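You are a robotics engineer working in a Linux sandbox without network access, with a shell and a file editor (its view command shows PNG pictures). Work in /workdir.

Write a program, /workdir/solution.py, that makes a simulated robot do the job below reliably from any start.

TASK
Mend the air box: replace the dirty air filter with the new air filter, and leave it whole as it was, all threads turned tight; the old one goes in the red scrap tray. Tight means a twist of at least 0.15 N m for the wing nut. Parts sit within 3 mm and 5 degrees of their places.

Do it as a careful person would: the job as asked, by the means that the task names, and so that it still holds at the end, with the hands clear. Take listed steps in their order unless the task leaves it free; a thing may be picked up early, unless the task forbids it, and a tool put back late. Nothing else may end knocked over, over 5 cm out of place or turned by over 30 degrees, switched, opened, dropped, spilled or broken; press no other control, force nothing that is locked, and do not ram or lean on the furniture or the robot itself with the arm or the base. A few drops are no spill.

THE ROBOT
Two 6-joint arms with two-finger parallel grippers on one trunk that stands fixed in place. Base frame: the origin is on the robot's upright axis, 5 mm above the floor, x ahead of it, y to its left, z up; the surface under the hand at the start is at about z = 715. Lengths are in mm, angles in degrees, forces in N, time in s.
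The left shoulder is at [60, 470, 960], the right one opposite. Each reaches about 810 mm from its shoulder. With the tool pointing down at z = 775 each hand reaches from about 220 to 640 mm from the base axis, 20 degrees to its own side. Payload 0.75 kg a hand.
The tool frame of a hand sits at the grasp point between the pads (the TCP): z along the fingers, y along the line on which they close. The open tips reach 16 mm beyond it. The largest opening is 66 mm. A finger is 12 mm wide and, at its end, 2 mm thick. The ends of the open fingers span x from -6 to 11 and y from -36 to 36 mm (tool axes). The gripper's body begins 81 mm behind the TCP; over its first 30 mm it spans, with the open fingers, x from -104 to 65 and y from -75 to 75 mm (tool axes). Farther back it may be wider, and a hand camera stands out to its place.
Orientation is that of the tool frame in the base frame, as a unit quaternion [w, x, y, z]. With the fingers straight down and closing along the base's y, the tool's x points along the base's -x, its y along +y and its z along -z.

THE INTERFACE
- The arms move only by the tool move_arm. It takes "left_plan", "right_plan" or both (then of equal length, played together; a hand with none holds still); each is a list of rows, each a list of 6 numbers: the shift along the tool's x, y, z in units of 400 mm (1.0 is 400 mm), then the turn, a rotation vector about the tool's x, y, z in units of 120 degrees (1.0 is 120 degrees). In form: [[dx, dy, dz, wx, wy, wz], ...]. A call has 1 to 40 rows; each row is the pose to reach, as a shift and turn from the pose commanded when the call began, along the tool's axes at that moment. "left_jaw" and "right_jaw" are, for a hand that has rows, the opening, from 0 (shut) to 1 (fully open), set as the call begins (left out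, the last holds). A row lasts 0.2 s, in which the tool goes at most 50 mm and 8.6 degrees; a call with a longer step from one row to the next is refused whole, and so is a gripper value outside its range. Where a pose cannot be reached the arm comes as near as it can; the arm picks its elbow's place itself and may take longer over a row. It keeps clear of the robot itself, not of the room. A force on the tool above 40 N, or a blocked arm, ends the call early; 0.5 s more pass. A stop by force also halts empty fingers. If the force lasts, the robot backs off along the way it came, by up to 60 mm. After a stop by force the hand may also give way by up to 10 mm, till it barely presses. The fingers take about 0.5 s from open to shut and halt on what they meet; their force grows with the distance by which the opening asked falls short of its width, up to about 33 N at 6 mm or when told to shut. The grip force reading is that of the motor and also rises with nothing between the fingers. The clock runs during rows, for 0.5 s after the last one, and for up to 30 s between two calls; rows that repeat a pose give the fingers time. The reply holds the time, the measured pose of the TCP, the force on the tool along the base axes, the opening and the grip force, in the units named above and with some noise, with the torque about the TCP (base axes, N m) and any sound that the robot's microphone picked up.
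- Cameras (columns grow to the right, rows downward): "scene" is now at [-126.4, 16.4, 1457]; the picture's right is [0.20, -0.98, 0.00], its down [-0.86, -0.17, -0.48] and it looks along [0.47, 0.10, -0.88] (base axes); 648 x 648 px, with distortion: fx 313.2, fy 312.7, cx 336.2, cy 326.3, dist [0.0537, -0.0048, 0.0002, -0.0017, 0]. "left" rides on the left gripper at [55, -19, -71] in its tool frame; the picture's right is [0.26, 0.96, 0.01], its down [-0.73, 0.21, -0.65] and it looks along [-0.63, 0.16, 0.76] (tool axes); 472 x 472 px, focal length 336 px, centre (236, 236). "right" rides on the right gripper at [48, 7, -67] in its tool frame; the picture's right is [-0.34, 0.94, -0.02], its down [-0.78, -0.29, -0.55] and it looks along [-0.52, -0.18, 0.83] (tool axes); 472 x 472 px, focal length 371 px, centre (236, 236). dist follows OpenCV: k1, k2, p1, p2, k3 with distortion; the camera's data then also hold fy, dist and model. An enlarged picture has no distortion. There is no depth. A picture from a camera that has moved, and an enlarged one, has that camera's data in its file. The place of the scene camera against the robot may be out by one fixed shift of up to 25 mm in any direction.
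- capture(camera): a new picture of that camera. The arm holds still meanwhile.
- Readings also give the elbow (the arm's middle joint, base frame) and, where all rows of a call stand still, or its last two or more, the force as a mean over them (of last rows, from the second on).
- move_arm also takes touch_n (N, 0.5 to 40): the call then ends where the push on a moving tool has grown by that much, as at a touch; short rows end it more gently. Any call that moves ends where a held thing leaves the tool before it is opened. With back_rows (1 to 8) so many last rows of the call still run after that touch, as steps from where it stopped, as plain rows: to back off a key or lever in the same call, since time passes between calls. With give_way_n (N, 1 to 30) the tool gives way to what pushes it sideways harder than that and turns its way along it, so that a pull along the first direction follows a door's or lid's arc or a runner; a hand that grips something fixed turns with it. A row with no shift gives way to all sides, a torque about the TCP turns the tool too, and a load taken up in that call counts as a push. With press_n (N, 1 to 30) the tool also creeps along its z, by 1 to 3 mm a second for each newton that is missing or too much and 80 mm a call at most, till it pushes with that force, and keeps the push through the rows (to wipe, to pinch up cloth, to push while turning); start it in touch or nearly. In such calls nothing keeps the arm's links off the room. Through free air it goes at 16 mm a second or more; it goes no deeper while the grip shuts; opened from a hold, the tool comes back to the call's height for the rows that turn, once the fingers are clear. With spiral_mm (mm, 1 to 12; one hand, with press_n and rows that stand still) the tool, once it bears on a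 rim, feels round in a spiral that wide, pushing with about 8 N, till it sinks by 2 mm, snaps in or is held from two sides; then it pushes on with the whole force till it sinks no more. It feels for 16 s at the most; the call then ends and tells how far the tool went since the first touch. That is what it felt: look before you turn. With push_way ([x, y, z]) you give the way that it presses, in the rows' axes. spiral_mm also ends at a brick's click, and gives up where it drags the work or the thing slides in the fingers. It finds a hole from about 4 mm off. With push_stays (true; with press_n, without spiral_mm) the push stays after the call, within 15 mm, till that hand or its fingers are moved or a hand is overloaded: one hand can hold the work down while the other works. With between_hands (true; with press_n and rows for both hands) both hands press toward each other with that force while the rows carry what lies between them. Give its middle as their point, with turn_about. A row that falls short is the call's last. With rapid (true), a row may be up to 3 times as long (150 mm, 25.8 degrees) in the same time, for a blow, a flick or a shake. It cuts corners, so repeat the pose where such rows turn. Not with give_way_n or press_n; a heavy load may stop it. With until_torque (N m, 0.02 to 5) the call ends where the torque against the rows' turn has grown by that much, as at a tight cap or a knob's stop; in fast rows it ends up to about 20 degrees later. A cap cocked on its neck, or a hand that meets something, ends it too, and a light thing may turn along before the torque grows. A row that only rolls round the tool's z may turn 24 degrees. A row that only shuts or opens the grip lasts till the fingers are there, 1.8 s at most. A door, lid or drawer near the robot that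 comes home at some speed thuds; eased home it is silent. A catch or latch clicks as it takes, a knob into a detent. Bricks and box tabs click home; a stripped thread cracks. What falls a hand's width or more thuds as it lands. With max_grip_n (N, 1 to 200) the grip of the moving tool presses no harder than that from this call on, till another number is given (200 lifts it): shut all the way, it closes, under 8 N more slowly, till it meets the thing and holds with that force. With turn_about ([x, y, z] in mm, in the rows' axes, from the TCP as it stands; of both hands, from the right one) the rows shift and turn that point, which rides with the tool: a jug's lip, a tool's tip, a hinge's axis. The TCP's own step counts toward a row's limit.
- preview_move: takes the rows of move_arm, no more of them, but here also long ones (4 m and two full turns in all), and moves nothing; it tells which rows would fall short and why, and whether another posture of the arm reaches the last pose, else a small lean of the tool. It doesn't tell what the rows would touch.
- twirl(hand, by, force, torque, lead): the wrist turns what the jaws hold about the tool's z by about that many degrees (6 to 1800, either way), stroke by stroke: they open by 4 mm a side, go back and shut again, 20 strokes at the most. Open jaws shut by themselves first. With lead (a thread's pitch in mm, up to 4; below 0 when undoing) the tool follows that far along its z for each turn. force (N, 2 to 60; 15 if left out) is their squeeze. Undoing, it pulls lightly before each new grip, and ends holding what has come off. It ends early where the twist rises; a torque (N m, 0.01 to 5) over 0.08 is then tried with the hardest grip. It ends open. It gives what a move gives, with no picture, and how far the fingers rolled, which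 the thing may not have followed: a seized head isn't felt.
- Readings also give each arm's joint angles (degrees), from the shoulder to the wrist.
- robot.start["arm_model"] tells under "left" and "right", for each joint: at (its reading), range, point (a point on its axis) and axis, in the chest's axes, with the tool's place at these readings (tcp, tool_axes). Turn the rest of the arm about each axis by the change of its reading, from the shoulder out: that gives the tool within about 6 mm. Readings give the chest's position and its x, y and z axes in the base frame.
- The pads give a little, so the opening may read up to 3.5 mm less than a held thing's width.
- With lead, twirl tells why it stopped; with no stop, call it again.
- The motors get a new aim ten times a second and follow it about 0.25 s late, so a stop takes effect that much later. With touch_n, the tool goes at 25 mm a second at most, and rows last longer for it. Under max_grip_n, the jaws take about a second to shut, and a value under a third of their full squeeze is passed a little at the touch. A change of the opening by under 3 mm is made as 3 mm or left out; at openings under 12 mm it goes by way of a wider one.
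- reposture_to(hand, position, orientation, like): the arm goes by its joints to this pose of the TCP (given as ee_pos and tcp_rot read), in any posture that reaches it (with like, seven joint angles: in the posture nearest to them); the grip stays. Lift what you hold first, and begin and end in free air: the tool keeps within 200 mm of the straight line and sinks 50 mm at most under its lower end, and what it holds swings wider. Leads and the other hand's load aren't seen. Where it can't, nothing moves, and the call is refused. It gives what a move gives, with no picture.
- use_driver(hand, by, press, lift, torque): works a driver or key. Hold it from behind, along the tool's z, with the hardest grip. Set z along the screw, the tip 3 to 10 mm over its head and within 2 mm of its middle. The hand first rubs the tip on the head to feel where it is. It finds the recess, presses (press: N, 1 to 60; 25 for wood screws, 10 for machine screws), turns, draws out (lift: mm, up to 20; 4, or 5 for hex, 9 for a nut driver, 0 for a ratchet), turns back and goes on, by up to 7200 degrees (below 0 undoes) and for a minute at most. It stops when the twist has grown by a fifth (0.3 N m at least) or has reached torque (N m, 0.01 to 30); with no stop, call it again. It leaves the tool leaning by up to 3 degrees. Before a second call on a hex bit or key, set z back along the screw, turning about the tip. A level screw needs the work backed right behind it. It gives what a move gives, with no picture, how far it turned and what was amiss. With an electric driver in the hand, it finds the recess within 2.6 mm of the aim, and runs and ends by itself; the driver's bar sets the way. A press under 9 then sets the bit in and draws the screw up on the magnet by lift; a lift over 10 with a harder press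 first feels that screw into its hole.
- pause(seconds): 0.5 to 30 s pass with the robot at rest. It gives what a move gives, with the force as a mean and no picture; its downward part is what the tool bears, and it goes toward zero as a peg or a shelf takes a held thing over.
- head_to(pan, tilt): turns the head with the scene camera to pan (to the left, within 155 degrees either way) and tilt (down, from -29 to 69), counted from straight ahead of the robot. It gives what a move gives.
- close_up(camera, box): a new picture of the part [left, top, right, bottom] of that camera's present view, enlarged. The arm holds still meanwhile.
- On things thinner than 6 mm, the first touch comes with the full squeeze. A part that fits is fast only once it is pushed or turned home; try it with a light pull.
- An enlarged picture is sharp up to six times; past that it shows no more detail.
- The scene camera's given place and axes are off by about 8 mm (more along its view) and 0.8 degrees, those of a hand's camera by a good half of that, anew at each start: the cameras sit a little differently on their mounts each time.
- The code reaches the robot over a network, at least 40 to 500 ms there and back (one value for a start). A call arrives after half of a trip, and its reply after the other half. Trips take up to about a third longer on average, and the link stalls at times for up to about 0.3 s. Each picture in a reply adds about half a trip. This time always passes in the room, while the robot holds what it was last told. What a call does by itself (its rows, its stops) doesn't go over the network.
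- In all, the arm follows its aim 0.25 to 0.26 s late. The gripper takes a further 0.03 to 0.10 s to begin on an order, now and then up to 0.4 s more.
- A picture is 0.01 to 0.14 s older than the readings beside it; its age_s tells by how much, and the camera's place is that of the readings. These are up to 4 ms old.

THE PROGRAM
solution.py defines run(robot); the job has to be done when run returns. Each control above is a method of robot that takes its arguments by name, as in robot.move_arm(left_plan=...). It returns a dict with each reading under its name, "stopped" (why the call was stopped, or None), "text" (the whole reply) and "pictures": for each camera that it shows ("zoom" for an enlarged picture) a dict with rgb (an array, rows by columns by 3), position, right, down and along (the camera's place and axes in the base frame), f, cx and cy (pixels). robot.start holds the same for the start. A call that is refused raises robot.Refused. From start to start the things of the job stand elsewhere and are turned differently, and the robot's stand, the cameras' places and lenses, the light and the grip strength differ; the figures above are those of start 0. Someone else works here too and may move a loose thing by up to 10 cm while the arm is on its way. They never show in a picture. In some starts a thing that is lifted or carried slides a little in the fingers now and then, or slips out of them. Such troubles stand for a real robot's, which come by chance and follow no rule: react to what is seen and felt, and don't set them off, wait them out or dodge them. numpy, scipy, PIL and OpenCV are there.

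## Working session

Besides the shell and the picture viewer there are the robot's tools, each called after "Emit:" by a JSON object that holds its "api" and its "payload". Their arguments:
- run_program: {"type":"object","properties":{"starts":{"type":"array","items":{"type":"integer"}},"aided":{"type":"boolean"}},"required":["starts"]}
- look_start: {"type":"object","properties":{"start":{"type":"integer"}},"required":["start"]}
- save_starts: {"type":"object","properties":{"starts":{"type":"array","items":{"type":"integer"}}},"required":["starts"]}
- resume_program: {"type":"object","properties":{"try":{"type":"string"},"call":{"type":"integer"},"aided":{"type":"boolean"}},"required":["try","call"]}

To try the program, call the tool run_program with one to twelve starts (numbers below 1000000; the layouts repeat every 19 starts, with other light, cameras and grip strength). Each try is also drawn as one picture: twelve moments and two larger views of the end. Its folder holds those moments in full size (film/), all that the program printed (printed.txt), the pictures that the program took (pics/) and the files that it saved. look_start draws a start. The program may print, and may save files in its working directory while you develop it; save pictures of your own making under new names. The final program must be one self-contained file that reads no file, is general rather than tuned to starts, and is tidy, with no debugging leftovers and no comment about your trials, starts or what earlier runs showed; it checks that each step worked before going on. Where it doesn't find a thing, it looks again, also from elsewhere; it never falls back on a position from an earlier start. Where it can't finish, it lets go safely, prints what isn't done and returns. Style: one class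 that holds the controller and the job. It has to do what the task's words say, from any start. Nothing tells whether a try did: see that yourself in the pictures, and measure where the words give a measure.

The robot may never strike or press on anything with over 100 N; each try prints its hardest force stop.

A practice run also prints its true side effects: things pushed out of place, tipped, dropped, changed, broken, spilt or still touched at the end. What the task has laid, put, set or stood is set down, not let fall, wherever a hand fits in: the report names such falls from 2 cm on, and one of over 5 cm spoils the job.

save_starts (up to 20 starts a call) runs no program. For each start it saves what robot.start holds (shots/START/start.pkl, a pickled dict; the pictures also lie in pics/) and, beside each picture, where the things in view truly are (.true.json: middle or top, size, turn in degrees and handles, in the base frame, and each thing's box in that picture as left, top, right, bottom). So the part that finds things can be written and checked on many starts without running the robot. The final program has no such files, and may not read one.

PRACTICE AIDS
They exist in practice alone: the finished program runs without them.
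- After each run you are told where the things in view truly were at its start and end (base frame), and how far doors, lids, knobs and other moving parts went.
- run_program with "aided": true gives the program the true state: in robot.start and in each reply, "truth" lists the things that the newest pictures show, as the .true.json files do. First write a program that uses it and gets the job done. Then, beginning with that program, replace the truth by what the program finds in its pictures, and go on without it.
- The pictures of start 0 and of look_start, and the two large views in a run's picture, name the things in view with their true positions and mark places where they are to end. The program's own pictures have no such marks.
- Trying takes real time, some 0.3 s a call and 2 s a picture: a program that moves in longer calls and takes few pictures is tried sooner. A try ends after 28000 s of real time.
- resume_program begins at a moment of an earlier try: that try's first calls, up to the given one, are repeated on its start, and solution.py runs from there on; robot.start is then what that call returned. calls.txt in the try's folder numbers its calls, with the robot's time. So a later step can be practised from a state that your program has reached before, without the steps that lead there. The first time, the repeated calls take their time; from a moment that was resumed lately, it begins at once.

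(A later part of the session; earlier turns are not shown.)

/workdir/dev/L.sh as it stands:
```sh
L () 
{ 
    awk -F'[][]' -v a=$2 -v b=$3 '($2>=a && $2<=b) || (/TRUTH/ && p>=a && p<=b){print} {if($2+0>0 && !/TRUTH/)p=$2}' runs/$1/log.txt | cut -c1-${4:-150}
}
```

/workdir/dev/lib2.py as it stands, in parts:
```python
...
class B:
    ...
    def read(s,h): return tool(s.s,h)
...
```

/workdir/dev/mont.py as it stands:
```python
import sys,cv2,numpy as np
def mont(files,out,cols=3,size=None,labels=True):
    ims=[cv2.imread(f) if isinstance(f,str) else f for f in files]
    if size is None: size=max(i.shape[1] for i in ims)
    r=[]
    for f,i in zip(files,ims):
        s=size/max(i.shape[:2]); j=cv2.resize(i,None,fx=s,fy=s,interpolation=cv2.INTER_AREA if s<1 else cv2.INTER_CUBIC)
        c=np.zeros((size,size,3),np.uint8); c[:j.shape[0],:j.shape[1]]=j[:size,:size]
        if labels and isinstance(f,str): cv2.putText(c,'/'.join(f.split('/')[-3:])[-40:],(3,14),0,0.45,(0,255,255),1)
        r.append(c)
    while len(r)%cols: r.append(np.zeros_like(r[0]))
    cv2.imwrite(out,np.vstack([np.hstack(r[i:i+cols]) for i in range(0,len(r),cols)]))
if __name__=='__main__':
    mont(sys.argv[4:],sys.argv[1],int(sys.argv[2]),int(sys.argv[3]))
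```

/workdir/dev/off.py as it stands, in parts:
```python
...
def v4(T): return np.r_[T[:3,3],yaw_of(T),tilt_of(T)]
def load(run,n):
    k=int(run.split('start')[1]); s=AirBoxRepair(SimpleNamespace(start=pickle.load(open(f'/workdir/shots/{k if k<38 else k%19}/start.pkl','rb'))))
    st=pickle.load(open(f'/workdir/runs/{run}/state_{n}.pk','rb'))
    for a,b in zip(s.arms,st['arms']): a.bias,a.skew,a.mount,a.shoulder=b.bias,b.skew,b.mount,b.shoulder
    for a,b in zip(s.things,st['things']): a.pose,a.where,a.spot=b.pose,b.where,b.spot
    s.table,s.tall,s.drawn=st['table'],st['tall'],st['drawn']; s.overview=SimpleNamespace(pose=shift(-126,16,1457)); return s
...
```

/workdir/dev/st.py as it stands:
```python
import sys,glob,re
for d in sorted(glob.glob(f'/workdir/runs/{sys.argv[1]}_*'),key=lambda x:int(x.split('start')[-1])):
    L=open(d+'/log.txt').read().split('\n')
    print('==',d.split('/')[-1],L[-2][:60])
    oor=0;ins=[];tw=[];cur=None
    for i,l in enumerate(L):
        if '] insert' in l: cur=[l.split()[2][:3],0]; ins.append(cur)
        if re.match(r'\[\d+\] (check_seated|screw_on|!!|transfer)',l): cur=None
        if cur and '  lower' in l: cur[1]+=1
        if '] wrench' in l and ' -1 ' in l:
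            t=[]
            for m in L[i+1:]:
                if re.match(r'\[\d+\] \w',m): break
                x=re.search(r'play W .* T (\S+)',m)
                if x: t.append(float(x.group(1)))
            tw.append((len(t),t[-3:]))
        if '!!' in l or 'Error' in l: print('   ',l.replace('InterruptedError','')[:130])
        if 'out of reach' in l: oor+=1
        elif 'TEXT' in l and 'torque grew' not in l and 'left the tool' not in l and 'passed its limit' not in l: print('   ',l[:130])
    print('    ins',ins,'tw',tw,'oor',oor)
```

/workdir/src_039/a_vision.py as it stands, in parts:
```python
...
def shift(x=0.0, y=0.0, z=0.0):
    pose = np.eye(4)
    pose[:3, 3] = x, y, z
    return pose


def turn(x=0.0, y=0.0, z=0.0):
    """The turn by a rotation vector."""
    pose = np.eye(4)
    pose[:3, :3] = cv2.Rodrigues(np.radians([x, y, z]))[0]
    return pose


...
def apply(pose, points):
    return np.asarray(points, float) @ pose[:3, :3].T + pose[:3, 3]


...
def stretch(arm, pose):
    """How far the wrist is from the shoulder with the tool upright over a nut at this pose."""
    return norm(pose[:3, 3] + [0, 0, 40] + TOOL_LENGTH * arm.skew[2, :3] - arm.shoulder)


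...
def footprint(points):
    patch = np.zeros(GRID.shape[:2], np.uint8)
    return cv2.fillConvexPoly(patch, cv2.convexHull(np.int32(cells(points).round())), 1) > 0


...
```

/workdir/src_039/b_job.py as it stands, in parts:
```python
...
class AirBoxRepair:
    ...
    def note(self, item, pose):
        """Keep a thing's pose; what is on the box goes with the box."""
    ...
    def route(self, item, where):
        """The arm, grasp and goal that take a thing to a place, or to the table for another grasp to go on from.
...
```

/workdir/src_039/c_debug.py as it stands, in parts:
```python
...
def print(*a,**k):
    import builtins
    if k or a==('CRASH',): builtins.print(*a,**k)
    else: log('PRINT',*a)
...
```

```bash
cd /workdir && grep -E "working_place|calibrate|slide_box|PRINT|sight_air" runs/041_start145/log.txt | cut -c1-210; python3 dev/st.py 041; grep -E "working_place|route cover" runs/041_start150/log.txt | cut -c1-200
```

```text
[11] calibrate left 143.847778966506 right t 9.2
[18]   #3 calibrate_ lll q 0.92 [2.9 -7.3 82.2 -68.4 39.1] chg [-0.2 -3.2 15.8 0 0 0.2] 
[20]   #4 sight_airbox l q 0.95 [466.5 -28.6 709.9 142.3 1.5] chg [-7.4 5.1 -10.1 0.1 1.5 -1.5] 
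[20]   calibrate [-3.6 1.3 -0.3] [-0.1 -1.5 1.5]
[20] calibrate right 143.847778966506 left t 31.7
[31]   #5 calibrate_ rrr q 0.98 [2.5 8.2 85.1 -115 34.6] chg [-1.4 3.1 13.8 0 0 -0.2] 
[33]   #6 sight_airbox r q 0.90 [472.5 -20.5 713.8 146.5 1.8] chg [0.1 7.4 2.9 1.6 -0.8 2.6] 
[33]   calibrate [-0.4 1.3 5.2] [-1.6 0.8 -2.6]
[39]   working_place [469.3 -27.1 713.6 143.9 0] [429.3 -37.1 713.6 143.9 0] [None, None, array([ 420., -240.,  180.]), array([ 350., -140.,  180.]), array([ 470., -350.,  165.])]
[39] slide_box right t 62.3
[42]   #8 sight_airbox r q 0.88 [469.2 -26.5 713.7 143.9 0.4] chg [-0.1 0.6 0.1 0.4 -0.1 0] 
[45]   #9 sight_airbox r q 0.82 [469.7 -29.7 712.9 143.7 0.8] chg [0.9 -1.8 -0.8 -0.2 0.8 -0.1] 
[49]   #10 sight_airbox r q 0.89 [471.8 -29.1 713.4 143.8 0.3] chg [-0.2 -0.2 0.5 0.2 -0.1 0.1] 
[68]   #11 sight_airbox r q 0.96 [436.8 -42.9 713.6 141.6 0.6] chg [-0.2 2.2 0.3 -0.2 -0.5 -1.1] 
[68]   working_place [435 -42 713.3 141.6 0] [425 -32 713.3 141.6 0] [None, None, array([ 420., -230.,  180.]), array([460., 100., 135.]), array([ 350., -130.,  165.])]
[68] slide_box right t 113.2
[70]   #12 sight_airbox r q 0.92 [434.6 -42.2 713.3 141.6 0.1] chg [-0.3 -0.2 0 0 0.1 0] 
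[72]   #13 sight_airbox r q 0.85 [435.3 -44.2 712.9 141.4 0.3] chg [0.3 -1.9 -0.4 -0.1 0.3 -0.2] 
[74]   #14 sight_airbox r q 0.84 [435.9 -43.7 713.1 141.3 0.3] chg [-0.4 0.3 0.1 0.1 -0.3 -0.1] 
[94]   #15 sight_airbox r q 0.91 [435.4 -42.3 713.4 141.6 0.1] chg [0 0.7 0.2 -0.1 -0.1 2.3] 
[94]   working_place [435.2 -41.9 713.3 141.6 0] [425.2 -31.9 713.3 141.6 0] [None, None, array([ 420., -230.,  180.]), array([460., 100., 135.]), array([ 340., -120.,  120.])]
[94] slide_box right t 153.2
[96]   #16 sight_airbox r q 0.91 [434.9 -41.9 713.4 141.6 0.1] chg [-0.3 0 0.1 0.1 0 0] 
[98]   #17 sight_airbox r q 0.85 [435.4 -44.1 712.9 141.5 0.3] chg [0.4 -2 -0.5 -0.1 0.3 -0.1] 
[100]   #18 sight_airbox r q 0.79 [436.3 -43.9 713.1 141.3 0.4] chg [-0.1 0.1 0.1 0.1 -0.3 -0.2] 
[118]   #19 sight_airbox r q 0.94 [435.1 -42.6 713.4 141.6 0.1] chg [-0.7 0.6 0.3 -0.1 0 2.4] 
[118]   working_place [434.9 -42.1 713.4 141.6 0] [424.9 -32.1 713.4 141.6 0] [None, None, array([ 420., -230.,  180.]), array([460., 100., 135.]), array([ 350., -130.,  165.])]
[118] slide_box right t 190.3
[120]   #20 sight_airbox r q 0.92 [434.9 -42 713.4 141.6 0.1] chg [0 0.2 0 0 0.1 0] 
[122]   #21 sight_airbox r q 0.85 [435.2 -44 713 141.4 0.3] chg [0.1 -2 -0.4 0 0.3 -0.2] 
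[124]   #22 sight_airbox r q 0.81 [436.3 -43.8 713.2 141.3 0.4] chg [0.1 0.2 0.1 0 -0.4 -0.1] 
[141]   #23 sight_airbox r q 0.92 [434.5 -41.8 713.2 141.6 0.1] chg [-0.8 0.9 0 0 0.1 2.1] 
[141]   working_place [434.9 -41.7 713.2 141.6 0] [424.9 -31.7 713.2 141.6 0] [None, None, array([ 420., -230.,  180.]), array([460., 100., 135.]), array([ 350., -130.,  165.])]
[141] slide_box right t 225.3
[143]   #24 sight_airbox r q 0.92 [434.9 -41.8 713.2 141.6 0] chg [0 -0.1 -0.1 0 0 0] 
[145]   #25 sight_airbox r q 0.85 [435.2 -43.5 712.9 141.5 0.3] chg [0.3 -1.8 -0.3 0 0.3 -0.1] 
[147]   #26 sight_airbox r q 0.76 [436.3 -43.7 713 141.3 0.4] chg [0.1 -0.1 0.1 0 -0.4 -0.2] 
[164]   #27 sight_airbox r q 0.91 [434.8 -42 713.3 141.7 0.1] chg [-0.8 0.8 0.3 -0.1 0.1 2.3] 
[164]   working_place [435 -41.8 713.3 141.7 0] [425 -31.8 713.3 141.7 0] [None, None, array([ 420., -230.,  180.]), array([460., 100., 135.]), array([ 350., -130.,  165.])]
[164] slide_box right t 260.3
[166]   #28 sight_airbox r q 0.92 [435.2 -41.5 713.4 141.7 0.1] chg [0.2 0.3 0 0 0 0] 
[168]   #29 sight_airbox r q 0.85 [435.3 -43.6 712.8 141.5 0.4] chg [0.3 -2 -0.5 0 0.4 -0.1] 
[170]   #30 sight_airbox r q 0.81 [436.5 -43.4 713.1 141.4 0.4] chg [0 0.1 0.2 0.1 -0.4 -0.1] 
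[191]   #31 sight_airbox r q 0.90 [435 -41.7 713.3 141.7 0.1] chg [-0.7 0.7 0.2 -0.1 0 2.3] 
[191]   working_place [435.1 -41.5 713.3 141.7 0] [425.1 -41.5 713.3 141.7 0] [None, None, array([ 420., -240.,  180.]), array([ 340., -130.,  120.]), array([ 470., -350.,  165.])]
[191] slide_box right t 300.3
[193]   #32 sight_airbox r q 0.92 [434.9 -41.4 713.4 141.7 0.1] chg [-0.2 0 0.1 0.1 0 0] 
[195]   #33 sight_airbox r q 0.82 [435.7 -43.2 712.9 141.5 0.5] chg [0.8 -1.5 -0.5 0.1 0.5 -0.2] 
[197]   #34 sight_airbox r q 0.81 [436.5 -42.9 712.8 141.5 0.3] chg [-0.5 0.6 -0.1 0.3 0 0] 
[215]   #35 sight_airbox r q 0.96 [430.8 -45.7 713.8 142.1 0.7] chg [0.3 0.7 1 -0.4 -0.5 1.3] 
[215]   working_place [429.1 -44.3 713.3 142.1 0] [419.1 -44.3 713.3 142.1 0] [None, None, array([ 420., -240.,  180.]), array([ 330., -130.,  105.]), array([ 470., -350.,  165.])]
[215] slide_box right t 338.3
[217]   #36 sight_airbox r q 0.92 [428.8 -44.2 712.9 142.2 0.1] chg [-0.3 0.1 -0.4 0.1 0.1 0.1] 
[219]   #37 sight_airbox r q 0.84 [430 -46.2 713 141.9 0.4] chg [1 -1.8 0 0.1 0.4 -0.3] 
[221]   #38 sight_airbox r q 0.83 [430.6 -46 712.9 141.8 0.3] chg [-0.5 0.5 -0.1 0.3 0.1 0] 
[240]   #39 sight_airbox r q 0.96 [424.4 -48.4 713.5 142.5 0.7] chg [0.4 0.8 0.6 -0.5 -0.5 1.5] 
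[240]   working_place [422.7 -46.9 713.1 142.5 0] [412.7 -46.9 713.1 142.5 0] [None, None, array([ 420., -250.,  180.]), array([ 340., -150.,  180.]), array([ 470., -360.,  180.])]
[240] slide_box right t 378.6
[242]   #40 sight_airbox r q 0.92 [422.6 -47 713.2 142.6 0.1] chg [-0.1 -0.1 0.1 0.1 0 0] 
[244]   #41 sight_airbox r q 0.84 [424.1 -48.7 713 142.4 0.4] chg [1.4 -1.5 -0.3 0.2 0.4 -0.2] 
[246]   #42 sight_airbox r q 0.84 [424.5 -49 713 142.3 0.2] chg [-0.7 0.2 0.1 0.2 0.1 -0.1] 
[263]   #43 sight_airbox r q 0.96 [418.3 -51.3 713.7 143.3 0.7] chg [0.4 1.4 0.7 -0.4 -0.5 1.7] 
[263]   working_place [416.5 -49.9 713.3 143.3 0] [416.5 -39.9 713.3 143.3 0] [None, None, array([ 420., -240.,  180.]), array([ 360., -150.,  180.]), array([ 470., -350.,  165.])]
[263] slide_box right t 416.2
[265]   #44 sight_airbox r q 0.91 [416.3 -50 713.3 143.4 0] chg [-0.2 -0.1 0 0 0 0.1] 
[267]   #45 sight_airbox r q 0.93 [416.7 -51.5 712.9 143.3 0.2] chg [0.3 -1.3 -0.4 -0.1 0.1 0] 
[269]   #46 sight_airbox r q 0.92 [416.9 -50.6 713.2 143.3 0.2] chg [-0.2 0.5 0.2 0.1 -0.2 -0.1] 
[289]   #47 sight_airbox r q 0.91 [419.8 -45.1 713.3 145.3 0.1] chg [-1.1 0.1 0.1 0 0.1 3.1] 
[296] PRINT Stopped, as it failed too often. Not done: bring the box within reach; take off the first wing nut; take off the second wing nut; take off the cover; put the dirty filter in the scrap tray; fit the 
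== 041_start145 [296] END real 575 cpu 44 mem 281
    ins [] tw [] oor 0
== 041_start150 [968] END real 1636 cpu 114 mem 302
    ins [['new', 2], ['cov', 1], ['fir', 1], ['sec', 1]] tw [(9, [0.43, 0.55, 0.56]), (8, [0.41, 0.52, 0.54])] oor 0
[39]   working_place [413.5 190.7 714 86 0] [413.5 190.7 714 86 0] [None, array([360., -10.,  90.]), array([560., 210.,  90.]), array([290., 270.,  90.]), array([300.,  90.,  90.])]
[312]   route cover left lean 0 [560 210 714.9 90 0] table
[543]   route cover left lean 0 [412.1 191 754.9 86.6 0] box
```

```bash
cd /workdir && ls runs/041_start145/*.pk; cat > /tmp/o.py <<'E'
exec(open('/workdir/dev/off.py').read().split("if __name__")[0])
s=load('041_start145',39)
def why():
    for part in s.parts: part.spot=None
    out=[]
    try:
        for part, where in zip(s.parts, ("tray", "box", "table", "table", "table")):
            a,g,goal, kind = s.route(part, where)
            part.spot = goal if kind == "table" else None
            out.append((a.name,kind,v4(goal)[[0,1,3]]))
    except RuntimeError as e: out.append(e)
    return out
z=s.box.pose[2,3]
for x,y,yaw in ((435,-42,141.6),(429,-44,142),(422.7,-46.9,142.5),(416.5,-49.9,143.3),(416.5,-39.9,143.3)):
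    s.note(s.box,shift(x,y,z)@turn(z=yaw))
    print(x,y,[[round(stretch(a,n.pose)) for a in s.arms] for n in s.nuts],why())
im=np.dstack([s.table*120,s.tall*200,footprint(apply(s.box.pose,s.box.room))*200]).astype(np.uint8)
cv2.imwrite('/tmp/m.png',cv2.resize(im[::-1,::-1].transpose(1,0,2),None,fx=4,fy=4,interpolation=0))
E
python3 /tmp/o.py; python3 - <<'E'
import pickle,numpy as np
np.set_printoptions(precision=1,suppress=True,linewidth=200)
for t in pickle.load(open('/workdir/runs/041_start145/trace.pk','rb')):
    if t['c'] in range(55,95) or t['c'] in range(205,216): print(t['c'],t['by'],t['F'],t['T'],t['miss'])
E
```

```text
runs/041_start145/rec.pk
runs/041_start145/state_0.pk
runs/041_start145/state_39.pk
runs/041_start145/trace.pk
435 -42 [[582, 569], [704, 575]] [RuntimeError('there is no way to take the dirty filter to the tray')]
429 -44 [[580, 563], [702, 570]] [RuntimeError('there is no way to take the dirty filter to the tray')]
422.7 -46.9 [[579, 557], [701, 564]] [RuntimeError('there is no way to take the dirty filter to the tray')]
416.5 -49.9 [[579, 550], [699, 558]] [RuntimeError('there is no way to take the dirty filter to the tray')]
416.5 -39.9 [[570, 558], [691, 565]] [('left', 'tray', array([359.2, 248.4, 143.7])), ('right', 'box', array([416.5, -39.9, -36.7])), ('right', 'table', array([ 420., -240.,  180.])), ('right', 'table', array([ 360., -150.,  180.])), ('right', 'table', array([ 470., -350.,  165.]))]
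55 g [-11.4, -11.9, 0.8] [0.1, 0.0, 0.02] [-0.6 -0.1  2. ]
56 g [-13.2, -14.0, 0.5] [0.16, -0.1, 0.04] [-0.3  0.4  1.7]
57 g [6.2, 5.8, 3.7] [-0.23, 0.28, 0.01] [0.5 0.9 1.1]
58 g [14.6, 16.2, 6.5] [-0.41, 0.44, 0.0] [-0.5 -0.5 -3.4]
59 g [-19.0, -19.4, 0.3] [0.33, -0.21, 0.0] [-0.3  0.5  1. ]
61 g [25.5, 20.3, -7.0] [-0.28, 0.39, 0.09] [12.2 -4.8  1.3]
62 g [27.4, 16.6, -5.8] [-0.26, 0.6, 0.09] [ 17.7 -10.2   1.5]
65 g [-0.9, -2.0, -7.6] [0.29, -0.13, 0.03] [0.1 1.1 2.8]
67 g [6.7, 8.7, -2.9] [0.01, -0.12, 0.02] [0.5 0.4 4.3]
69 g [-14.6, -20.1, -3.3] [0.34, -0.15, 0.03] [ 0.3 -0.7  0.7]
71 g [15.6, 17.7, 0.6] [-0.32, 0.2, 0.01] [0.9 0.5 3.4]
73 g [-15.1, -18.1, -0.6] [0.28, -0.24, -0.01] [2.1 0.2 1. ]
75 g [4.0, 3.2, 4.4] [-0.32, 0.23, 0.03] [1.  0.9 2.2]
76 g [17.1, 18.3, -2.4] [-0.18, 0.32, 0.05] [1.3 0.6 2.9]
77 g [3.5, 2.9, 4.2] [-0.19, 0.28, -0.01] [0.5 0.4 0.9]
78 g [3.7, 2.9, 4.8] [-0.22, 0.31, 0.01] [0.5 0.7 1.8]
79 g [3.8, 4.9, 4.4] [-0.22, 0.24, -0.02] [0.3 0.3 0.6]
80 g [3.1, 3.9, 4.8] [-0.27, 0.27, -0.03] [0.6 0.8 1.1]
81 g [2.8, 4.8, 4.1] [-0.21, 0.27, -0.01] [0.5 0.9 0.9]
82 g [3.2, 4.7, 4.0] [-0.25, 0.27, -0.03] [0.3 0.2 0.2]
83 g [-12.7, -14.6, 2.7] [-0.19, 0.27, -0.03] [0.6 0.6 1.4]
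84 g [-1.1, 0.0, 0.1] [-0.05, -0.05, 0.01] [0.2 0.7 1.9]
85 g [0.3, 2.1, 3.8] [-0.21, 0.25, -0.01] [-0.   0.2  0.2]
87 g [-12.5, -22.9, 0.7] [0.43, 0.01, 0.13] [ 9.9 -9.6 -0.1]
88 g [-12.8, -30.8, 3.7] [0.36, 0.04, -0.02] [ 20.1 -18.6  -0.4]
91 g [-0.1, -1.8, -6.4] [0.24, -0.26, 0.03] [0.2 0.  1.2]
92 g [0.6, 1.2, -6.4] [0.27, -0.29, 0.04] [0.1 0.1 1.2]
93 g [1.9, 2.0, -5.7] [0.22, -0.32, 0.04] [0.1 0.1 2.9]
205 g [-1.7, -2.7, -5.4] [0.2, -0.26, 0.0] [1.7 1.1 1.3]
206 g [17.5, 19.2, -3.3] [-0.28, 0.23, 0.05] [ 0.5 -0.3 -0.6]
208 g [23.5, 20.6, -0.1] [-0.2, 0.5, 0.05] [ 6.8 -2.1  0.3]
209 g [25.0, 19.5, -0.8] [-0.13, 0.3, 0.02] [10.6 -5.   0.2]
212 g [-0.3, -0.7, -7.4] [0.27, -0.23, 0.04] [-0.8 -0.3 -2.5]
213 g [-0.4, -1.8, -5.5] [0.24, -0.23, 0.03] [-0.6 -0.8 -1.1]
214 g [-3.0, -5.3, -7.3] [0.24, -0.23, 0.02] [-0.7  1.   3.3]
```

View /tmp/m.png

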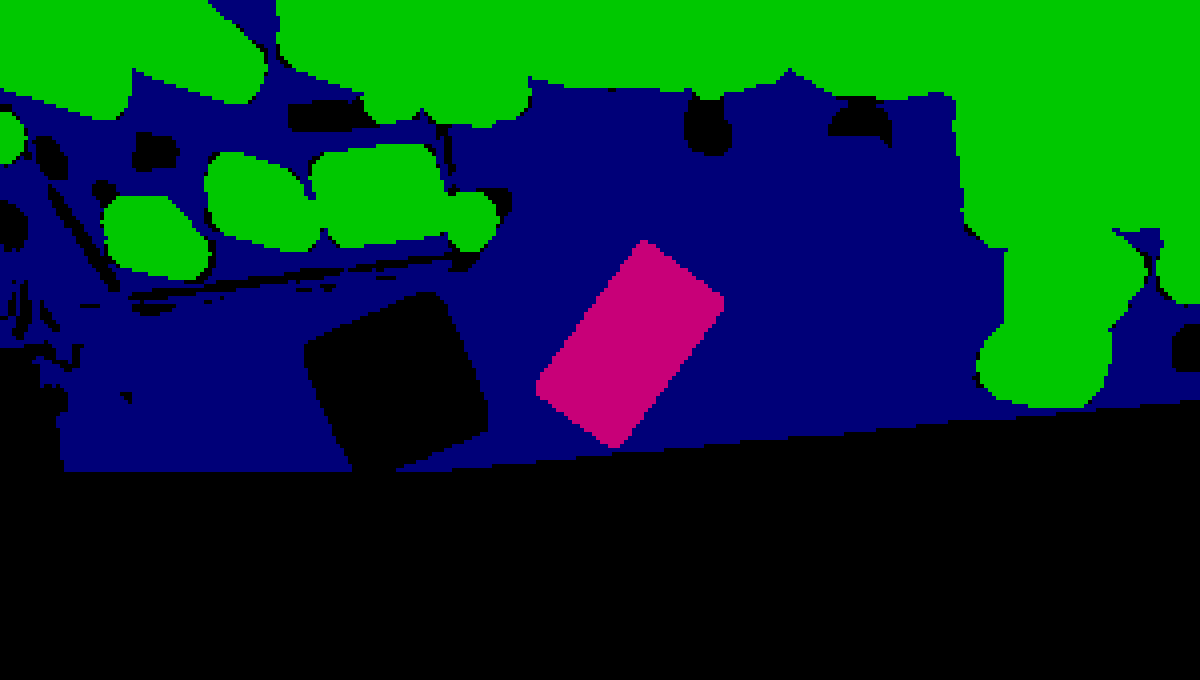

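```bash
cd /workdir && for s in 142 143 144 146 147 148 149 151 152 153; do echo "$s: $(cat runs/040_start$s/printed.txt | grep -v '^The new' | tr '\n' ' ')"; done; grep -h "PRINT Starting" runs/03[3-9]*/log.txt | cut -d' ' -f6- | sort | uniq -c | sort -rn; cat runs/038*/printed.txt | sort | uniq -c; head -5 runs/040_start147/calls.txt; ls runs/040_start147/pics | grep -c png; cat runs/040_start147/pics/$(ls runs/040_start147/pics | grep json | sed -n 30p)
```

```text
142: Starting over, as the first wing nut has moved. Starting over, as the fingers met something at the first wing nut. 
143: 
144: Starting over, as the cover has moved. 
146: 
147: Starting over, as the air box has moved. 
148: 
149: 
151: 
152: Starting over, as the second wing nut sits askew in the fingers. 
153: 
      5 the fingers met something at the first wing nut.
      5 the cover slipped out of the fingers.
      4 the new filter slipped out of the fingers.
      4 the first wing nut is not where it was.
      3 the new filter is not where it was.
      3 the dirty filter slipped out of the fingers.
      2 the new filter lies otherwise than planned for.
      2 the cover lies otherwise than planned for.
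      2 the arm was stopped: stopped in row 7 (left hand): the force on the tool passed its limit at 40 N (the readings are from after the stop); the commanded pose is now the measured one.
      2 the air box has moved.
      1 the second wing nut sits askew in the fingers.
      1 the new filter has moved.
      1 the first wing nut is not on its stud.
      1 the dirty filter lies otherwise than planned for.
      1 the dirty filter has moved.
      1 the cover is not where it was.
      1 Starting over, as the air box has moved.
      9 Starting over, as the cover is not where it was.
      2 Starting over, as the cover slipped out of the fingers.
      1 Starting over, as the first wing nut lies otherwise than planned for.
      1 Starting over, as the new filter lies otherwise than planned for.
      1 Stopped, as it failed too often. Not done: take off the cover; put the dirty filter in the scrap tray; fit the new filter; fit the cover; tighten the first wing nut; tighten the second wing nut; leave the box where it stood.
     11 The new filter is in, the box is shut and tight, and the dirty filter is in the scrap tray.
1 2.6 s reposture_to
2 4.2 s move_arm
3 4.4 s capture
4 7.3 s reposture_to
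5 8.8 s move_arm
229
{"position": [420.2, 92.2, 884.7], "right": [0.7037, -0.7088, -0.0502], "down": [-0.5435, -0.5825, 0.6044], "along": [-0.4576, -0.3979, -0.7951], "f": 340.1, "cx": 236.0, "cy": 236.0, "age_s": 0.037}
```

```bash
cd /workdir && grep -l "air box has moved" runs/*/log.txt runs/*/printed.txt; . dev/L.sh; for f in $(grep -l "air box has moved" runs/03*/log.txt); do echo == $f; grep -m1 -A1 '!!.*air box has moved' $f | cut -c1-200; grep -m1 working_place $f | cut -c1-90;  grep -m1 -B8 '!!.*air box has moved' $f | cut -c1-150; done
```

```text
runs/033_start50/log.txt
runs/034_start69/log.txt
runs/038_start119/printed.txt
runs/040_start147/printed.txt
== runs/033_start50/log.txt
[206] !! transfer InterruptedError('the air box has moved') 
      TRUTH [('black air box', [427.0, -47.0, 764.0], -33.0, 0), ('new air filter', [598.0, -306.0, 747.0], -180.0, 0), ('grey air box cover', [427.0, -47.0, 792.0], -33.0, 0), ('wing nut', [373.0, -1
[39]   working_place [468.4 -27.6 720.6 143.4 0] [428.4 -37.6 720.6 143.4 0] [None, None, 
[190]   route first wing nut right lean 0 [350 -140 719.9 165 0] table
[190] unscrew first wing nut right t 293.6
[192]   #32 sight_airbox r q 0.96 [422.7 -42.2 720.1 145.8 0] chg [-0.1 -0.3 0.2 0 0 0] 
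[192]   #33 sight_firstnut r q 0.88 [369.8 -6.1 800.6 145.1 0.1] chg [0 0 -5.6 -0.1 0.1 1.7] 
[195]   #34 sight_airbox r q 0.92 [422.7 -46.1 720.7 145.6 0.6] chg [0 -4.1 0.6 -0.6 -0.1 -0.2] 
[195]   #35 sight_firstnut r q 0.91 [370.3 -8.1 799.1 145.4 0.1] chg [0.5 0.4 -7.2 0.1 0 0.3] 
[204]   #36 sight_firstnut r q 0.92 [372 -7.6 799.5 145.9 0.1] chg [1.7 0.5 0.4 0.1 0 0.5] 
[206]   #37 sight_firstnut r q 0.81 [369.7 -7.2 799.1 145.4 0] chg [-2.3 0.5 -0.4 0 0 -0.5] 
[206] !! transfer InterruptedError('the air box has moved') 
== runs/034_start69/log.txt
[803] !! screw_on InterruptedError('the air box has moved') 
      TRUTH [('black air box', [449.0, -73.0, 769.0], -47.0, 0), ('new air filter', [447.0, -73.0, 766.0], 132.0, 0), ('grey air box cover', [450.0, -73.0, 797.0], -47.0, 0), ('wing nut', [356.0, 0.0,
[39]   working_place [469.3 -27.3 725.7 144.2 0] [449.3 -67.3 725.7 144.2 0] [array([320.,
[797]   #221 wfit_nut s q 0.53 [405.2 -20.8 811.6 44.5 0.2] chg [0.1 -1.4 0 0 0 0.4] 
[798]   #222 wfit_box l q 0.71 [447.3 -68.8 724.5 133 0] chg [0.1 0.3 0 0 0 0] 
[798]   #223 watch_nut_firstnut l q 0.34 [405.1 -22.4 811.6 44.5 0.2] chg [0.9 -1.4 0 0 0 0.1] 
[798]   #224 wfit_nut l q 0.43 [404.8 -23.2 811.6 44.5 0.2] chg [-0.3 -0.8 0 0 0 0] 
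[798]   observe False [0.5 -1.4 1 -88.6 0.2] true [0.4 -1.3 2.1 -88 10] link [-1.4 -0.6 0.9]
[800] screw_on first wing nut right t 1212.4
[803]   #225 sight_firstnut r q 0.19 [405.7 -18.5 810.2 107.1 0] chg [0.4 2.1 -0.8 0 0 63.7] 
[803]   #226 sight_firstnut r q 0.64 [392.2 50.4 811 134.7 0] chg [-13.2 71 0 0 0 91.3] 
[803] !! screw_on InterruptedError('the air box has moved') 
```

View /workdir/runs/040_start147/film.png

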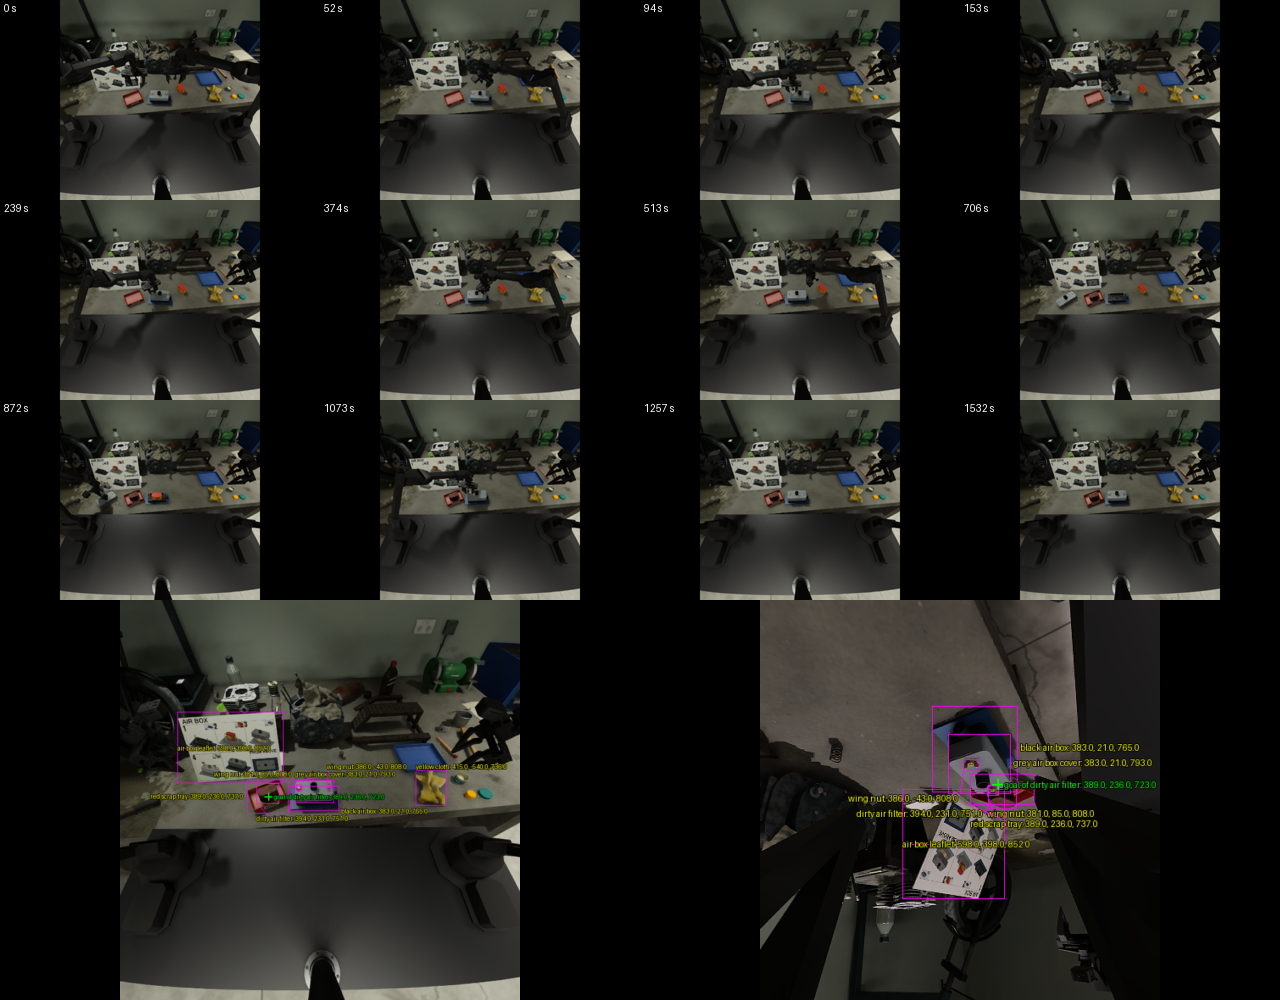

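```bash
cd /workdir; python3 - <<'E'
import json,glob
for run in ('040_start147','038_start119'):
    out=[]
    for f in sorted(glob.glob(f'/workdir/runs/{run}/pics/*_[lr]*.json'),key=lambda f:int(f.split('/')[-1].split('_')[0])):
        if 'true' in f: continue
        d=json.load(open(f)); p=d['position']
        out.append('%s:%d,%d,%d'%(f.split('/')[-1][:-5].replace('_left','l').replace('_right','r'),*p))
    print(run,' '.join(out[:64]))
E
```

```text
040_start147 000l:278,130,1061 000r:281,-93,1067 003l:251,467,1109 007r:243,-473,1107 017l:291,-50,971 020l:319,57,970 022l:431,68,971 025l:376,65,986 030l:250,467,1109 034r:429,-100,961 037r:310,-82,964 040r:286,36,961 043r:363,-94,978 048r:241,-475,1107 054l:382,69,975 058l:340,52,918 070l:356,21,884 073l:415,96,883 075l:363,100,883 091l:439,62,884 101l:419,94,883 110l:420,92,885 117l:420,92,884 124l:420,91,885 132l:420,92,885 140l:420,92,887 147l:420,92,887 154l:421,91,887 162l:421,92,889 168l:421,91,889 175l:421,91,888 182l:422,90,888 192l:293,349,934 204l:294,350,841 210l:250,467,1109 213r:361,-93,977 217r:330,-55,919 225r:423,-135,883 231r:363,-99,979 233r:337,-32,923 244r:426,-94,885 246r:360,1,887 248r:387,11,886 264r:342,-32,889 274r:341,-70,892 282r:339,-70,892 290r:340,-69,892 296r:340,-68,893 304r:339,-69,893 310r:339,-69,894 318r:339,-67,895 325r:338,-68,895 332r:338,-68,895 338r:338,-67,895 344r:338,-66,897 353r:338,-65,898 364r:460,-82,936 376r:462,-80,843 382r:242,-472,1107 385l:397,-42,960 387l:393,-20,925 403l:404,456,973 416l:406,455,880 421l:249,469,1109
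038_start119 000l:277,106,1074 000r:319,-178,1075 003l:243,472,1108 007r:249,-471,1105 017l:328,-75,972 020l:361,22,967 022l:465,58,965 025l:420,53,979 030l:248,461,1110 034r:486,-183,963 037r:372,-148,963 039r:364,-29,963 042r:427,-169,979 047r:251,-477,1104 053r:432,-163,978 056r:399,-37,962 058r:417,-47,923 081r:409,-199,980 083r:419,-199,980 087r:387,-36,922 096r:470,-92,886 099r:402,-1,883 101r:419,17,883 109r:420,-198,980 113r:385,-35,918 123r:472,-91,891 125r:407,-3,890 128r:433,7,889 145r:391,-35,891 155r:388,-70,888 162r:388,-69,888 170r:388,-68,892 185r:388,-68,893 193r:387,-68,891 203r:388,-69,891 209r:387,-68,893 216r:386,-68,892 222r:386,-67,893 229r:386,-67,895 236r:386,-66,894 245r:387,-66,897 255r:247,-58,953 268r:249,-57,842 272r:418,-199,979 275r:377,-163,919 283r:454,-227,888 286r:404,-130,886 288r:421,-125,886 302r:379,-167,887 311r:375,-192,890 318r:376,-192,890 325r:376,-192,890 332r:375,-192,892 338r:375,-191,892 345r:376,-191,892 351r:375,-191,892 357r:374,-190,893 365r:374,-190,893 372r:375,-190,894 378r:375,-189,894 385r:375,-188,894 393r:399,-290,938 405r:400,-291,847 409r:420,-183,962
```

```bash
cd /workdir && P=runs/040_start147/pics; python3 dev/mont.py /tmp/m.png 4 400 $P/217_right.png $P/225_right.png $P/233_right.png $P/244_right.png runs/038_start119/pics/{096,099,101,123}_right.png; python3 - <<'E'
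import glob
for run,a,b in (('040_start147',213,248),('038_start119',83,110)):
    caps=[l.split() for l in open(f'/workdir/runs/{run}/calls.txt') if 'capture' in l]
    fs=sorted([f.split('/')[-1] for f in glob.glob(f'/workdir/runs/{run}/pics/*_[lr]*.png')],key=lambda f:int(f.split('_')[0]))[2:]
    print(len(caps),len(fs),[(f,c[0],c[1]) for f,c in zip(fs,caps) if a<=int(f.split('_')[0])<=b])
E
sed -n 178,200p runs/040_start147/calls.txt | tr '\n' ';'
```

```text
112 112 [('213_right.png', '180', '296.0'), ('217_right.png', '183', '302.4'), ('225_right.png', '191', '314.4'), ('231_right.png', '196', '323.6'), ('233_right.png', '198', '332.4'), ('244_right.png', '208', '347.1'), ('246_right.png', '210', '349.9'), ('248_right.png', '212', '351.6')]
129 129 [('083_right.png', '66', '117.9'), ('087_right.png', '69', '123.7'), ('096_right.png', '77', '135.5'), ('099_right.png', '79', '138.1'), ('101_right.png', '81', '139.5'), ('109_right.png', '88', '152.0')]
178 292.0 s move_arm;179 295.8 s move_arm;180 296.0 s capture;181 300.6 s move_arm;182 302.1 s move_arm;183 302.4 s capture;184 304.3 s move_arm;185 305.6 s move_arm;186 307.2 s move_arm;187 308.8 s move_arm;188 310.3 s move_arm;189 311.9 s move_arm;190 314.1 s move_arm;191 314.4 s capture;192 316.1 s move_arm;193 318.1 s move_arm;194 320.2 s move_arm;195 323.3 s move_arm;196 323.6 s capture;197 332.2 s move_arm;198 332.4 s capture;199 334.3 s move_arm;200 335.9 s move_arm;
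```

View /tmp/m.png

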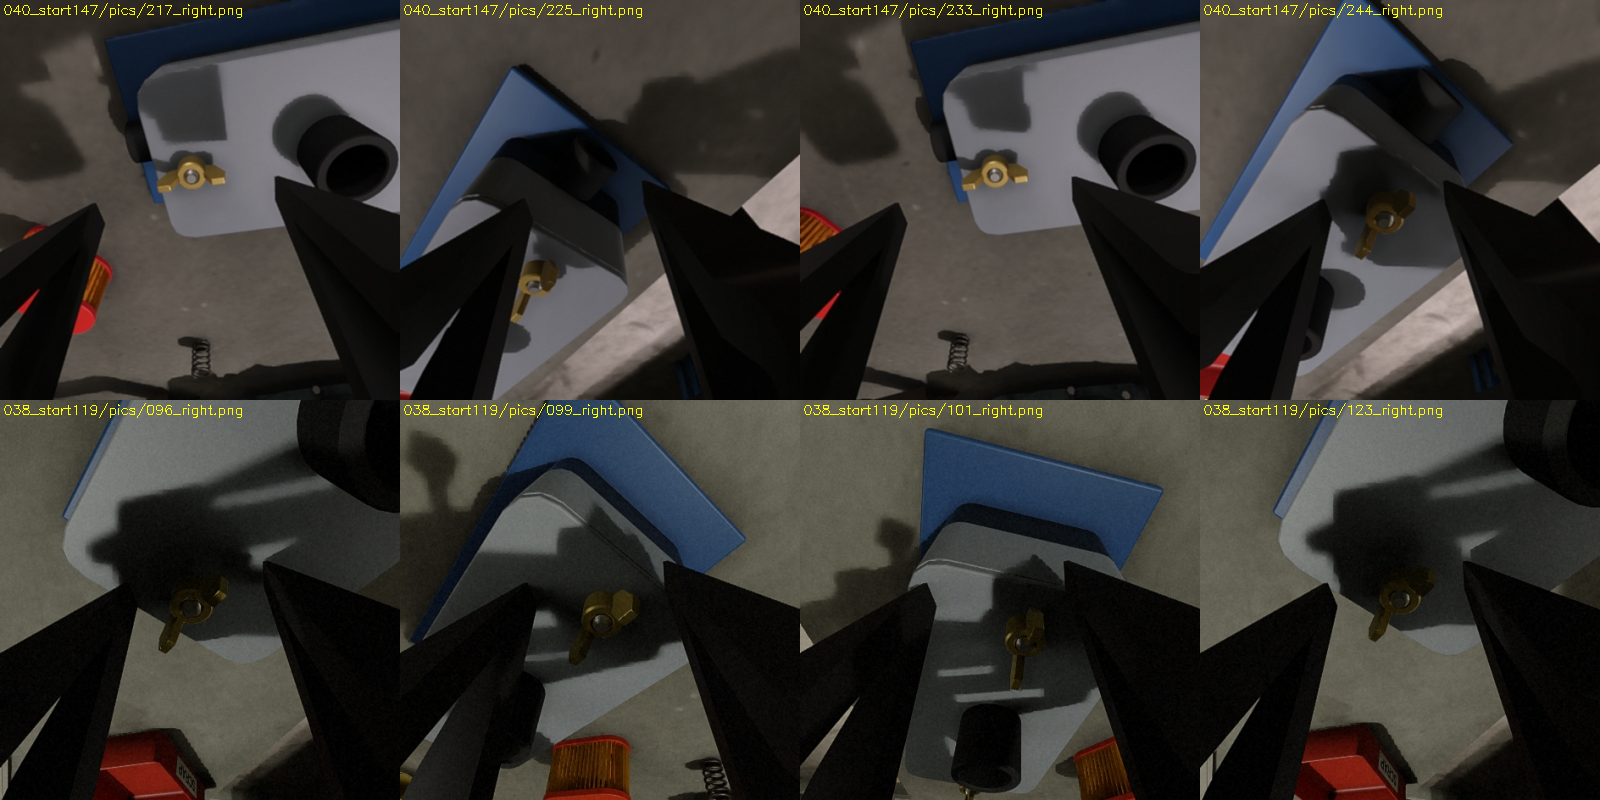

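```bash
cd /workdir && cat > solution.py <<'E'
def run(robot):
    def show(tag, r):
        print(tag, {k[6:]: r[k] for k in r if k.startswith('right_')}, r.get('stopped'))
        print('   ', [l for l in r['text'].split('\n') if l and not l.startswith(('time','left_','right_','chest','head pan','taken'))])
    show('start', robot.start)
    robot.capture(camera='right')
    robot.capture(camera='scene')
    show('pause', robot.pause(seconds=1))
E
```

```text
(no output)
```

Emit:
{"api": "resume_program", "payload": {"try": "040_start147", "call": 190}}

```text
start 147: the simulator could not run this start; take another
```

Emit:
{"api": "resume_program", "payload": {"try": "040_start147", "call": 189}}

```text
start 147: the program ran to its end; ended at 314 s after 3 calls; force stops 0; side effects: none; picture: runs/043_start147/film.png
truly, at the start (base frame, mm): black air box middle [383.0, -7.0, 765.0], turned -93.0 degrees; new air filter middle [486.0, -223.0, 747.0], turned 29.0 degrees; grey air box cover middle [383.0, -7.0, 792.0], turned -93.0 degrees; wing nut middle [387.0, 57.0, 808.0], turned -93.0 degrees; wing nut middle [380.0, -70.0, 808.0], turned -93.0 degrees; scrap top [389.0, 236.0, 723.0], turned -64.0 degrees; red scrap tray middle [389.0, 236.0, 737.0], turned -64.0 degrees; air box leaflet middle [598.0, 398.0, 852.0], turned -85.0 degrees; valve spring middle [660.0, -128.0, 738.0], turned -46.0 degrees
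truly, at the end (base frame, mm): black air box middle [383.0, -6.0, 765.0], turned -93.0 degrees; new air filter middle [486.0, -223.0, 747.0], turned 29.0 degrees; grey air box cover middle [383.0, -6.0, 792.0], turned -93.0 degrees; wing nut middle [332.0, 378.0, 728.0], turned 119.0 degrees; wing nut middle [380.0, -70.0, 808.0], turned -93.0 degrees; scrap top [389.0, 236.0, 723.0], turned -64.0 degrees; valve spring middle [660.0, -128.0, 738.0], turned -46.0 degrees; red scrap tray middle [389.0, 236.0, 737.0], turned -64.0 degrees; air box leaflet middle [598.0, 398.0, 852.0], turned -85.0 degrees; small rag middle [815.0, -77.0, 897.0], its own corners [[751.0, -52.0, 890.0], [779.0, -124.0, 876.0], [878.0, -102.0, 909.0], [852.0, -24.0, 900.0]], 79% lying open
start {'ee_pos': [380.9, -75.1, 818.0], 'tcp_rot': [-0.022, 0.032, 0.999, -0.004], 'wrist_force': [2.4, 3.2, 4.4], 'ft_torque': [-0.24, 0.25, 0.0], 'opening': 44.1, 'finger_force': 0.1, 'joint angles': [50.2, 41.6, 0.0, 73.4, 1.9, 66.9, 53.1], 'elbow': [216.0, -283.0, 1144.9]} None
    ["right joints allow a turn about the tool's z of: [120.0, -220.0]"]
pause {'ee_pos': [380.9, -75.1, 818.0], 'tcp_rot': [-0.022, 0.032, 0.999, -0.004], 'wrist_force': [4.6, 3.2, 4.2], 'mean force': [2.91, 3.36, 4.33], 'ft_torque': [-0.23, 0.28, -0.01], 'opening': 44.1, 'finger_force': 0.1, 'joint angles': [50.2, 41.6, 0.0, 73.4, 1.9, 66.9, 53.1], 'elbow': [216.0, -283.0, 1144.9]} None
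    []
```

```bash
cd /workdir && cat > solution.py <<'E'
def run(robot):
    def show(tag, r):
        print(tag, [r['right_'+k] for k in ('ee_pos','wrist_force','ft_torque','joint angles')], r.get('stopped'), [(t['centre'],t['yaw']) for t in r.get('truth',[]) if t['name']=='black air box'])
        print('   ', [l for l in r['text'].split('\n') if l and not l.startswith(('time','left','right','chest','head pan','taken'))])
    show('spin', robot.move_arm(right_plan=[[0,0,0,0,0,-144*k/7/120] for k in range(1,8)]))
    show('cap',robot.capture(camera='right'))
    show('spin', robot.move_arm(right_plan=[[0,0,0,0,0,180*k/8/120] for k in range(1,9)]))
    show('cap',robot.capture(camera='right'))
E
```

```text
(no output)
```

Emit:
{"api": "resume_program", "payload": {"try": "040_start147", "call": 189, "aided": true}}

```text
start 147: the program crashed; ended at 315 s after 2 calls; force stops 0; side effects: ab cover is still touched; picture: runs/044_start147/film.png
truly, at the start (base frame, mm): black air box middle [383.0, -7.0, 765.0], turned -93.0 degrees; new air filter middle [486.0, -223.0, 747.0], turned 29.0 degrees; grey air box cover middle [383.0, -7.0, 792.0], turned -93.0 degrees; wing nut middle [387.0, 57.0, 808.0], turned -93.0 degrees; wing nut middle [380.0, -70.0, 808.0], turned -93.0 degrees; scrap top [389.0, 236.0, 723.0], turned -64.0 degrees; red scrap tray middle [389.0, 236.0, 737.0], turned -64.0 degrees; air box leaflet middle [598.0, 398.0, 852.0], turned -85.0 degrees; valve spring middle [660.0, -128.0, 738.0], turned -46.0 degrees
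truly, at the end (base frame, mm): black air box middle [379.0, 18.0, 765.0], turned -91.0 degrees; new air filter middle [486.0, -223.0, 747.0], turned 29.0 degrees; grey air box cover middle [379.0, 18.0, 792.0], turned -91.0 degrees; wing nut middle [332.0, 378.0, 728.0], turned 119.0 degrees; wing nut middle [378.0, -46.0, 808.0], turned -91.0 degrees; scrap top [389.0, 236.0, 723.0], turned -64.0 degrees; valve spring middle [660.0, -128.0, 738.0], turned -46.0 degrees; red scrap tray middle [389.0, 236.0, 737.0], turned -64.0 degrees; air box leaflet middle [598.0, 398.0, 852.0], turned -85.0 degrees; small rag middle [815.0, -77.0, 897.0], its own corners [[751.0, -52.0, 890.0], [779.0, -124.0, 876.0], [878.0, -102.0, 909.0], [852.0, -24.0, 900.0]], 79% lying open
spin [[390.4, -88.8, 814.3], [-0.4, -13.2, 2.9], [0.01, -0.04, -0.28], [48.9, 41.7, 0.0, 74.1, 0.4, 67.0, -89.5]] None [([379.0, 18.0, 765.0], -91.0)]
    []
Traceback (most recent call last):
  File "solution.py", line 6, in run
    show('cap',robot.capture(camera='right'))
    ~~~~^^^^^^^^^^^^^^^^^^^^^^^^^^^^^^^^^^^^^
  File "solution.py", line 3, in show
    print(tag, [r['right_'+k] for k in ('ee_pos','wrist_force','ft_torque','joint angles')], r.get('stopped'), [(t['centre'],t['yaw']) for t in r.get('truth',[]) if t['name']=='black air box'])
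                ~^^^^^^^^^^^^
KeyError: 'right_ee_pos'
```

```bash
cd /workdir && cp final_040.py solution.py; grep -c "PRINT.*fingers met" runs/03[3-9]*/log.txt | grep -v ":0"; python3 - <<'E'
import json,glob
for run in ('040_start142',):
    out=[]
    for f in sorted(glob.glob(f'/workdir/runs/{run}/pics/*_[lr]*.json'),key=lambda f:int(f.split('/')[-1].split('_')[0])):
        if 'true' in f: continue
        d=json.load(open(f)); p=d['position']
        out.append('%s:%d,%d,%d'%(f.split('/')[-1][:-5].replace('_left','l').replace('_right','r'),*p))
    print(run,' '.join(out[56:110]))
E
```

```text
runs/034_start62/log.txt:4
runs/034_start69/log.txt:1
040_start142 363l:329,510,978 376l:331,511,899 380l:238,482,1103 390l:378,228,971 392l:390,35,926 394l:392,55,887 409l:396,269,969 430l:237,482,1104 450r:639,-217,914 452r:619,-218,880 467r:369,-58,929 478r:372,-58,887 483r:255,-459,1112 493l:254,-67,917 495l:278,-68,877 514l:389,56,968 550l:390,55,855 559l:236,483,1103 578l:309,513,925 580l:333,513,887 593l:377,159,980 624l:371,157,896 633l:237,483,1103 653l:515,229,884 656l:512,208,844 664l:237,482,1103 675l:534,18,885 678l:547,42,837 694l:237,483,1103 705l:535,162,868 710l:533,137,839 727l:338,178,954 760l:354,127,898 768l:342,143,892 779l:340,144,892 786l:341,144,896 793l:343,143,895 799l:343,142,894 805l:343,143,894 811l:343,142,893 819l:343,142,892 826l:343,142,892 833l:343,142,891 842l:344,142,890 852l:349,206,893 867l:369,214,924 871l:237,483,1103 890l:287,715,884 893l:297,696,844 906l:325,69,953 935l:325,14,897 943l:315,40,893 951l:315,39,892 958l:316,38,896
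```

```bash
cd /workdir && P=runs/040_start142/pics; python3 dev/mont.py /tmp/m.png 3 400 $P/{653,656,675,678,705,710}_left.png; . dev/L.sh; n=$(grep -m1 "PRINT.*fingers met" runs/034_start62/log.txt | tr -d '[' | cut -d']' -f1); L 034_start62 $((n-25)) $((n+1)) 170 | tail -14
```

```text
[789]   #248 registered_ s q 0.84 [392.6 -82 707.3 34.1 0.1] chg [-0.3 -0.1 0.1 0 0.1 0] 
[790]   #249 registered_ s q 0.88 [393 -81.8 707.1 34.1 0] chg [0.3 0.2 -0.1 0 0 0] 
[791]   #250 registered_ l q 0.91 [392.6 -81.4 707.4 34.1 0.1] chg [-0.4 0.5 0.2 0.1 0 0] 
[792]   #251 registered_ l q 0.92 [393.1 -81.8 707.3 34.2 0] chg [0.1 0 0.2 0 0 0] 
[793]   #252 registered_ r q 0.87 [393 -81.9 707.1 34.1 0] chg [0.1 0 -0.1 0 0 0] 
[794]   #253 registered_ r q 0.84 [392.9 -81.8 707.1 34.2 0] chg [-0.1 0 0 0 0 0] 
[794]   route first wing nut left lean 80 [373 73 710.4 -45 30] astray
[795] close_in first wing nut 50 left t 1219.5
[798]   #254 sight_firstnut l q 0.97 [423.9 -61.7 807.7 -101.7 122] chg [-14.2 -20.2 10 -0.6 -1.3 -6.3] 
[801]   #255 sight_firstnut l q 0.93 [424.1 -63.2 807.4 -102.3 123.2] chg [0.2 -1.4 -0.4 -0.7 -1 5.4] 
[804]   lower 5.8 xy [-4.7 -1.1] [-14.1, 25.1, 9.4]
[804] !! transfer InterruptedError('the fingers met something at the first wing nut') 
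      TRUTH [('black air box', [394.0, -81.0, 756.0], -146.0, 0), ('new air filter', [393.0, -81.0, 752.0], 34.0, 0), ('grey air box cover', [395.0, -82.0, 783.0], -146.0
[804] PRINT Starting over, as the fingers met something at the first wing nut.
```

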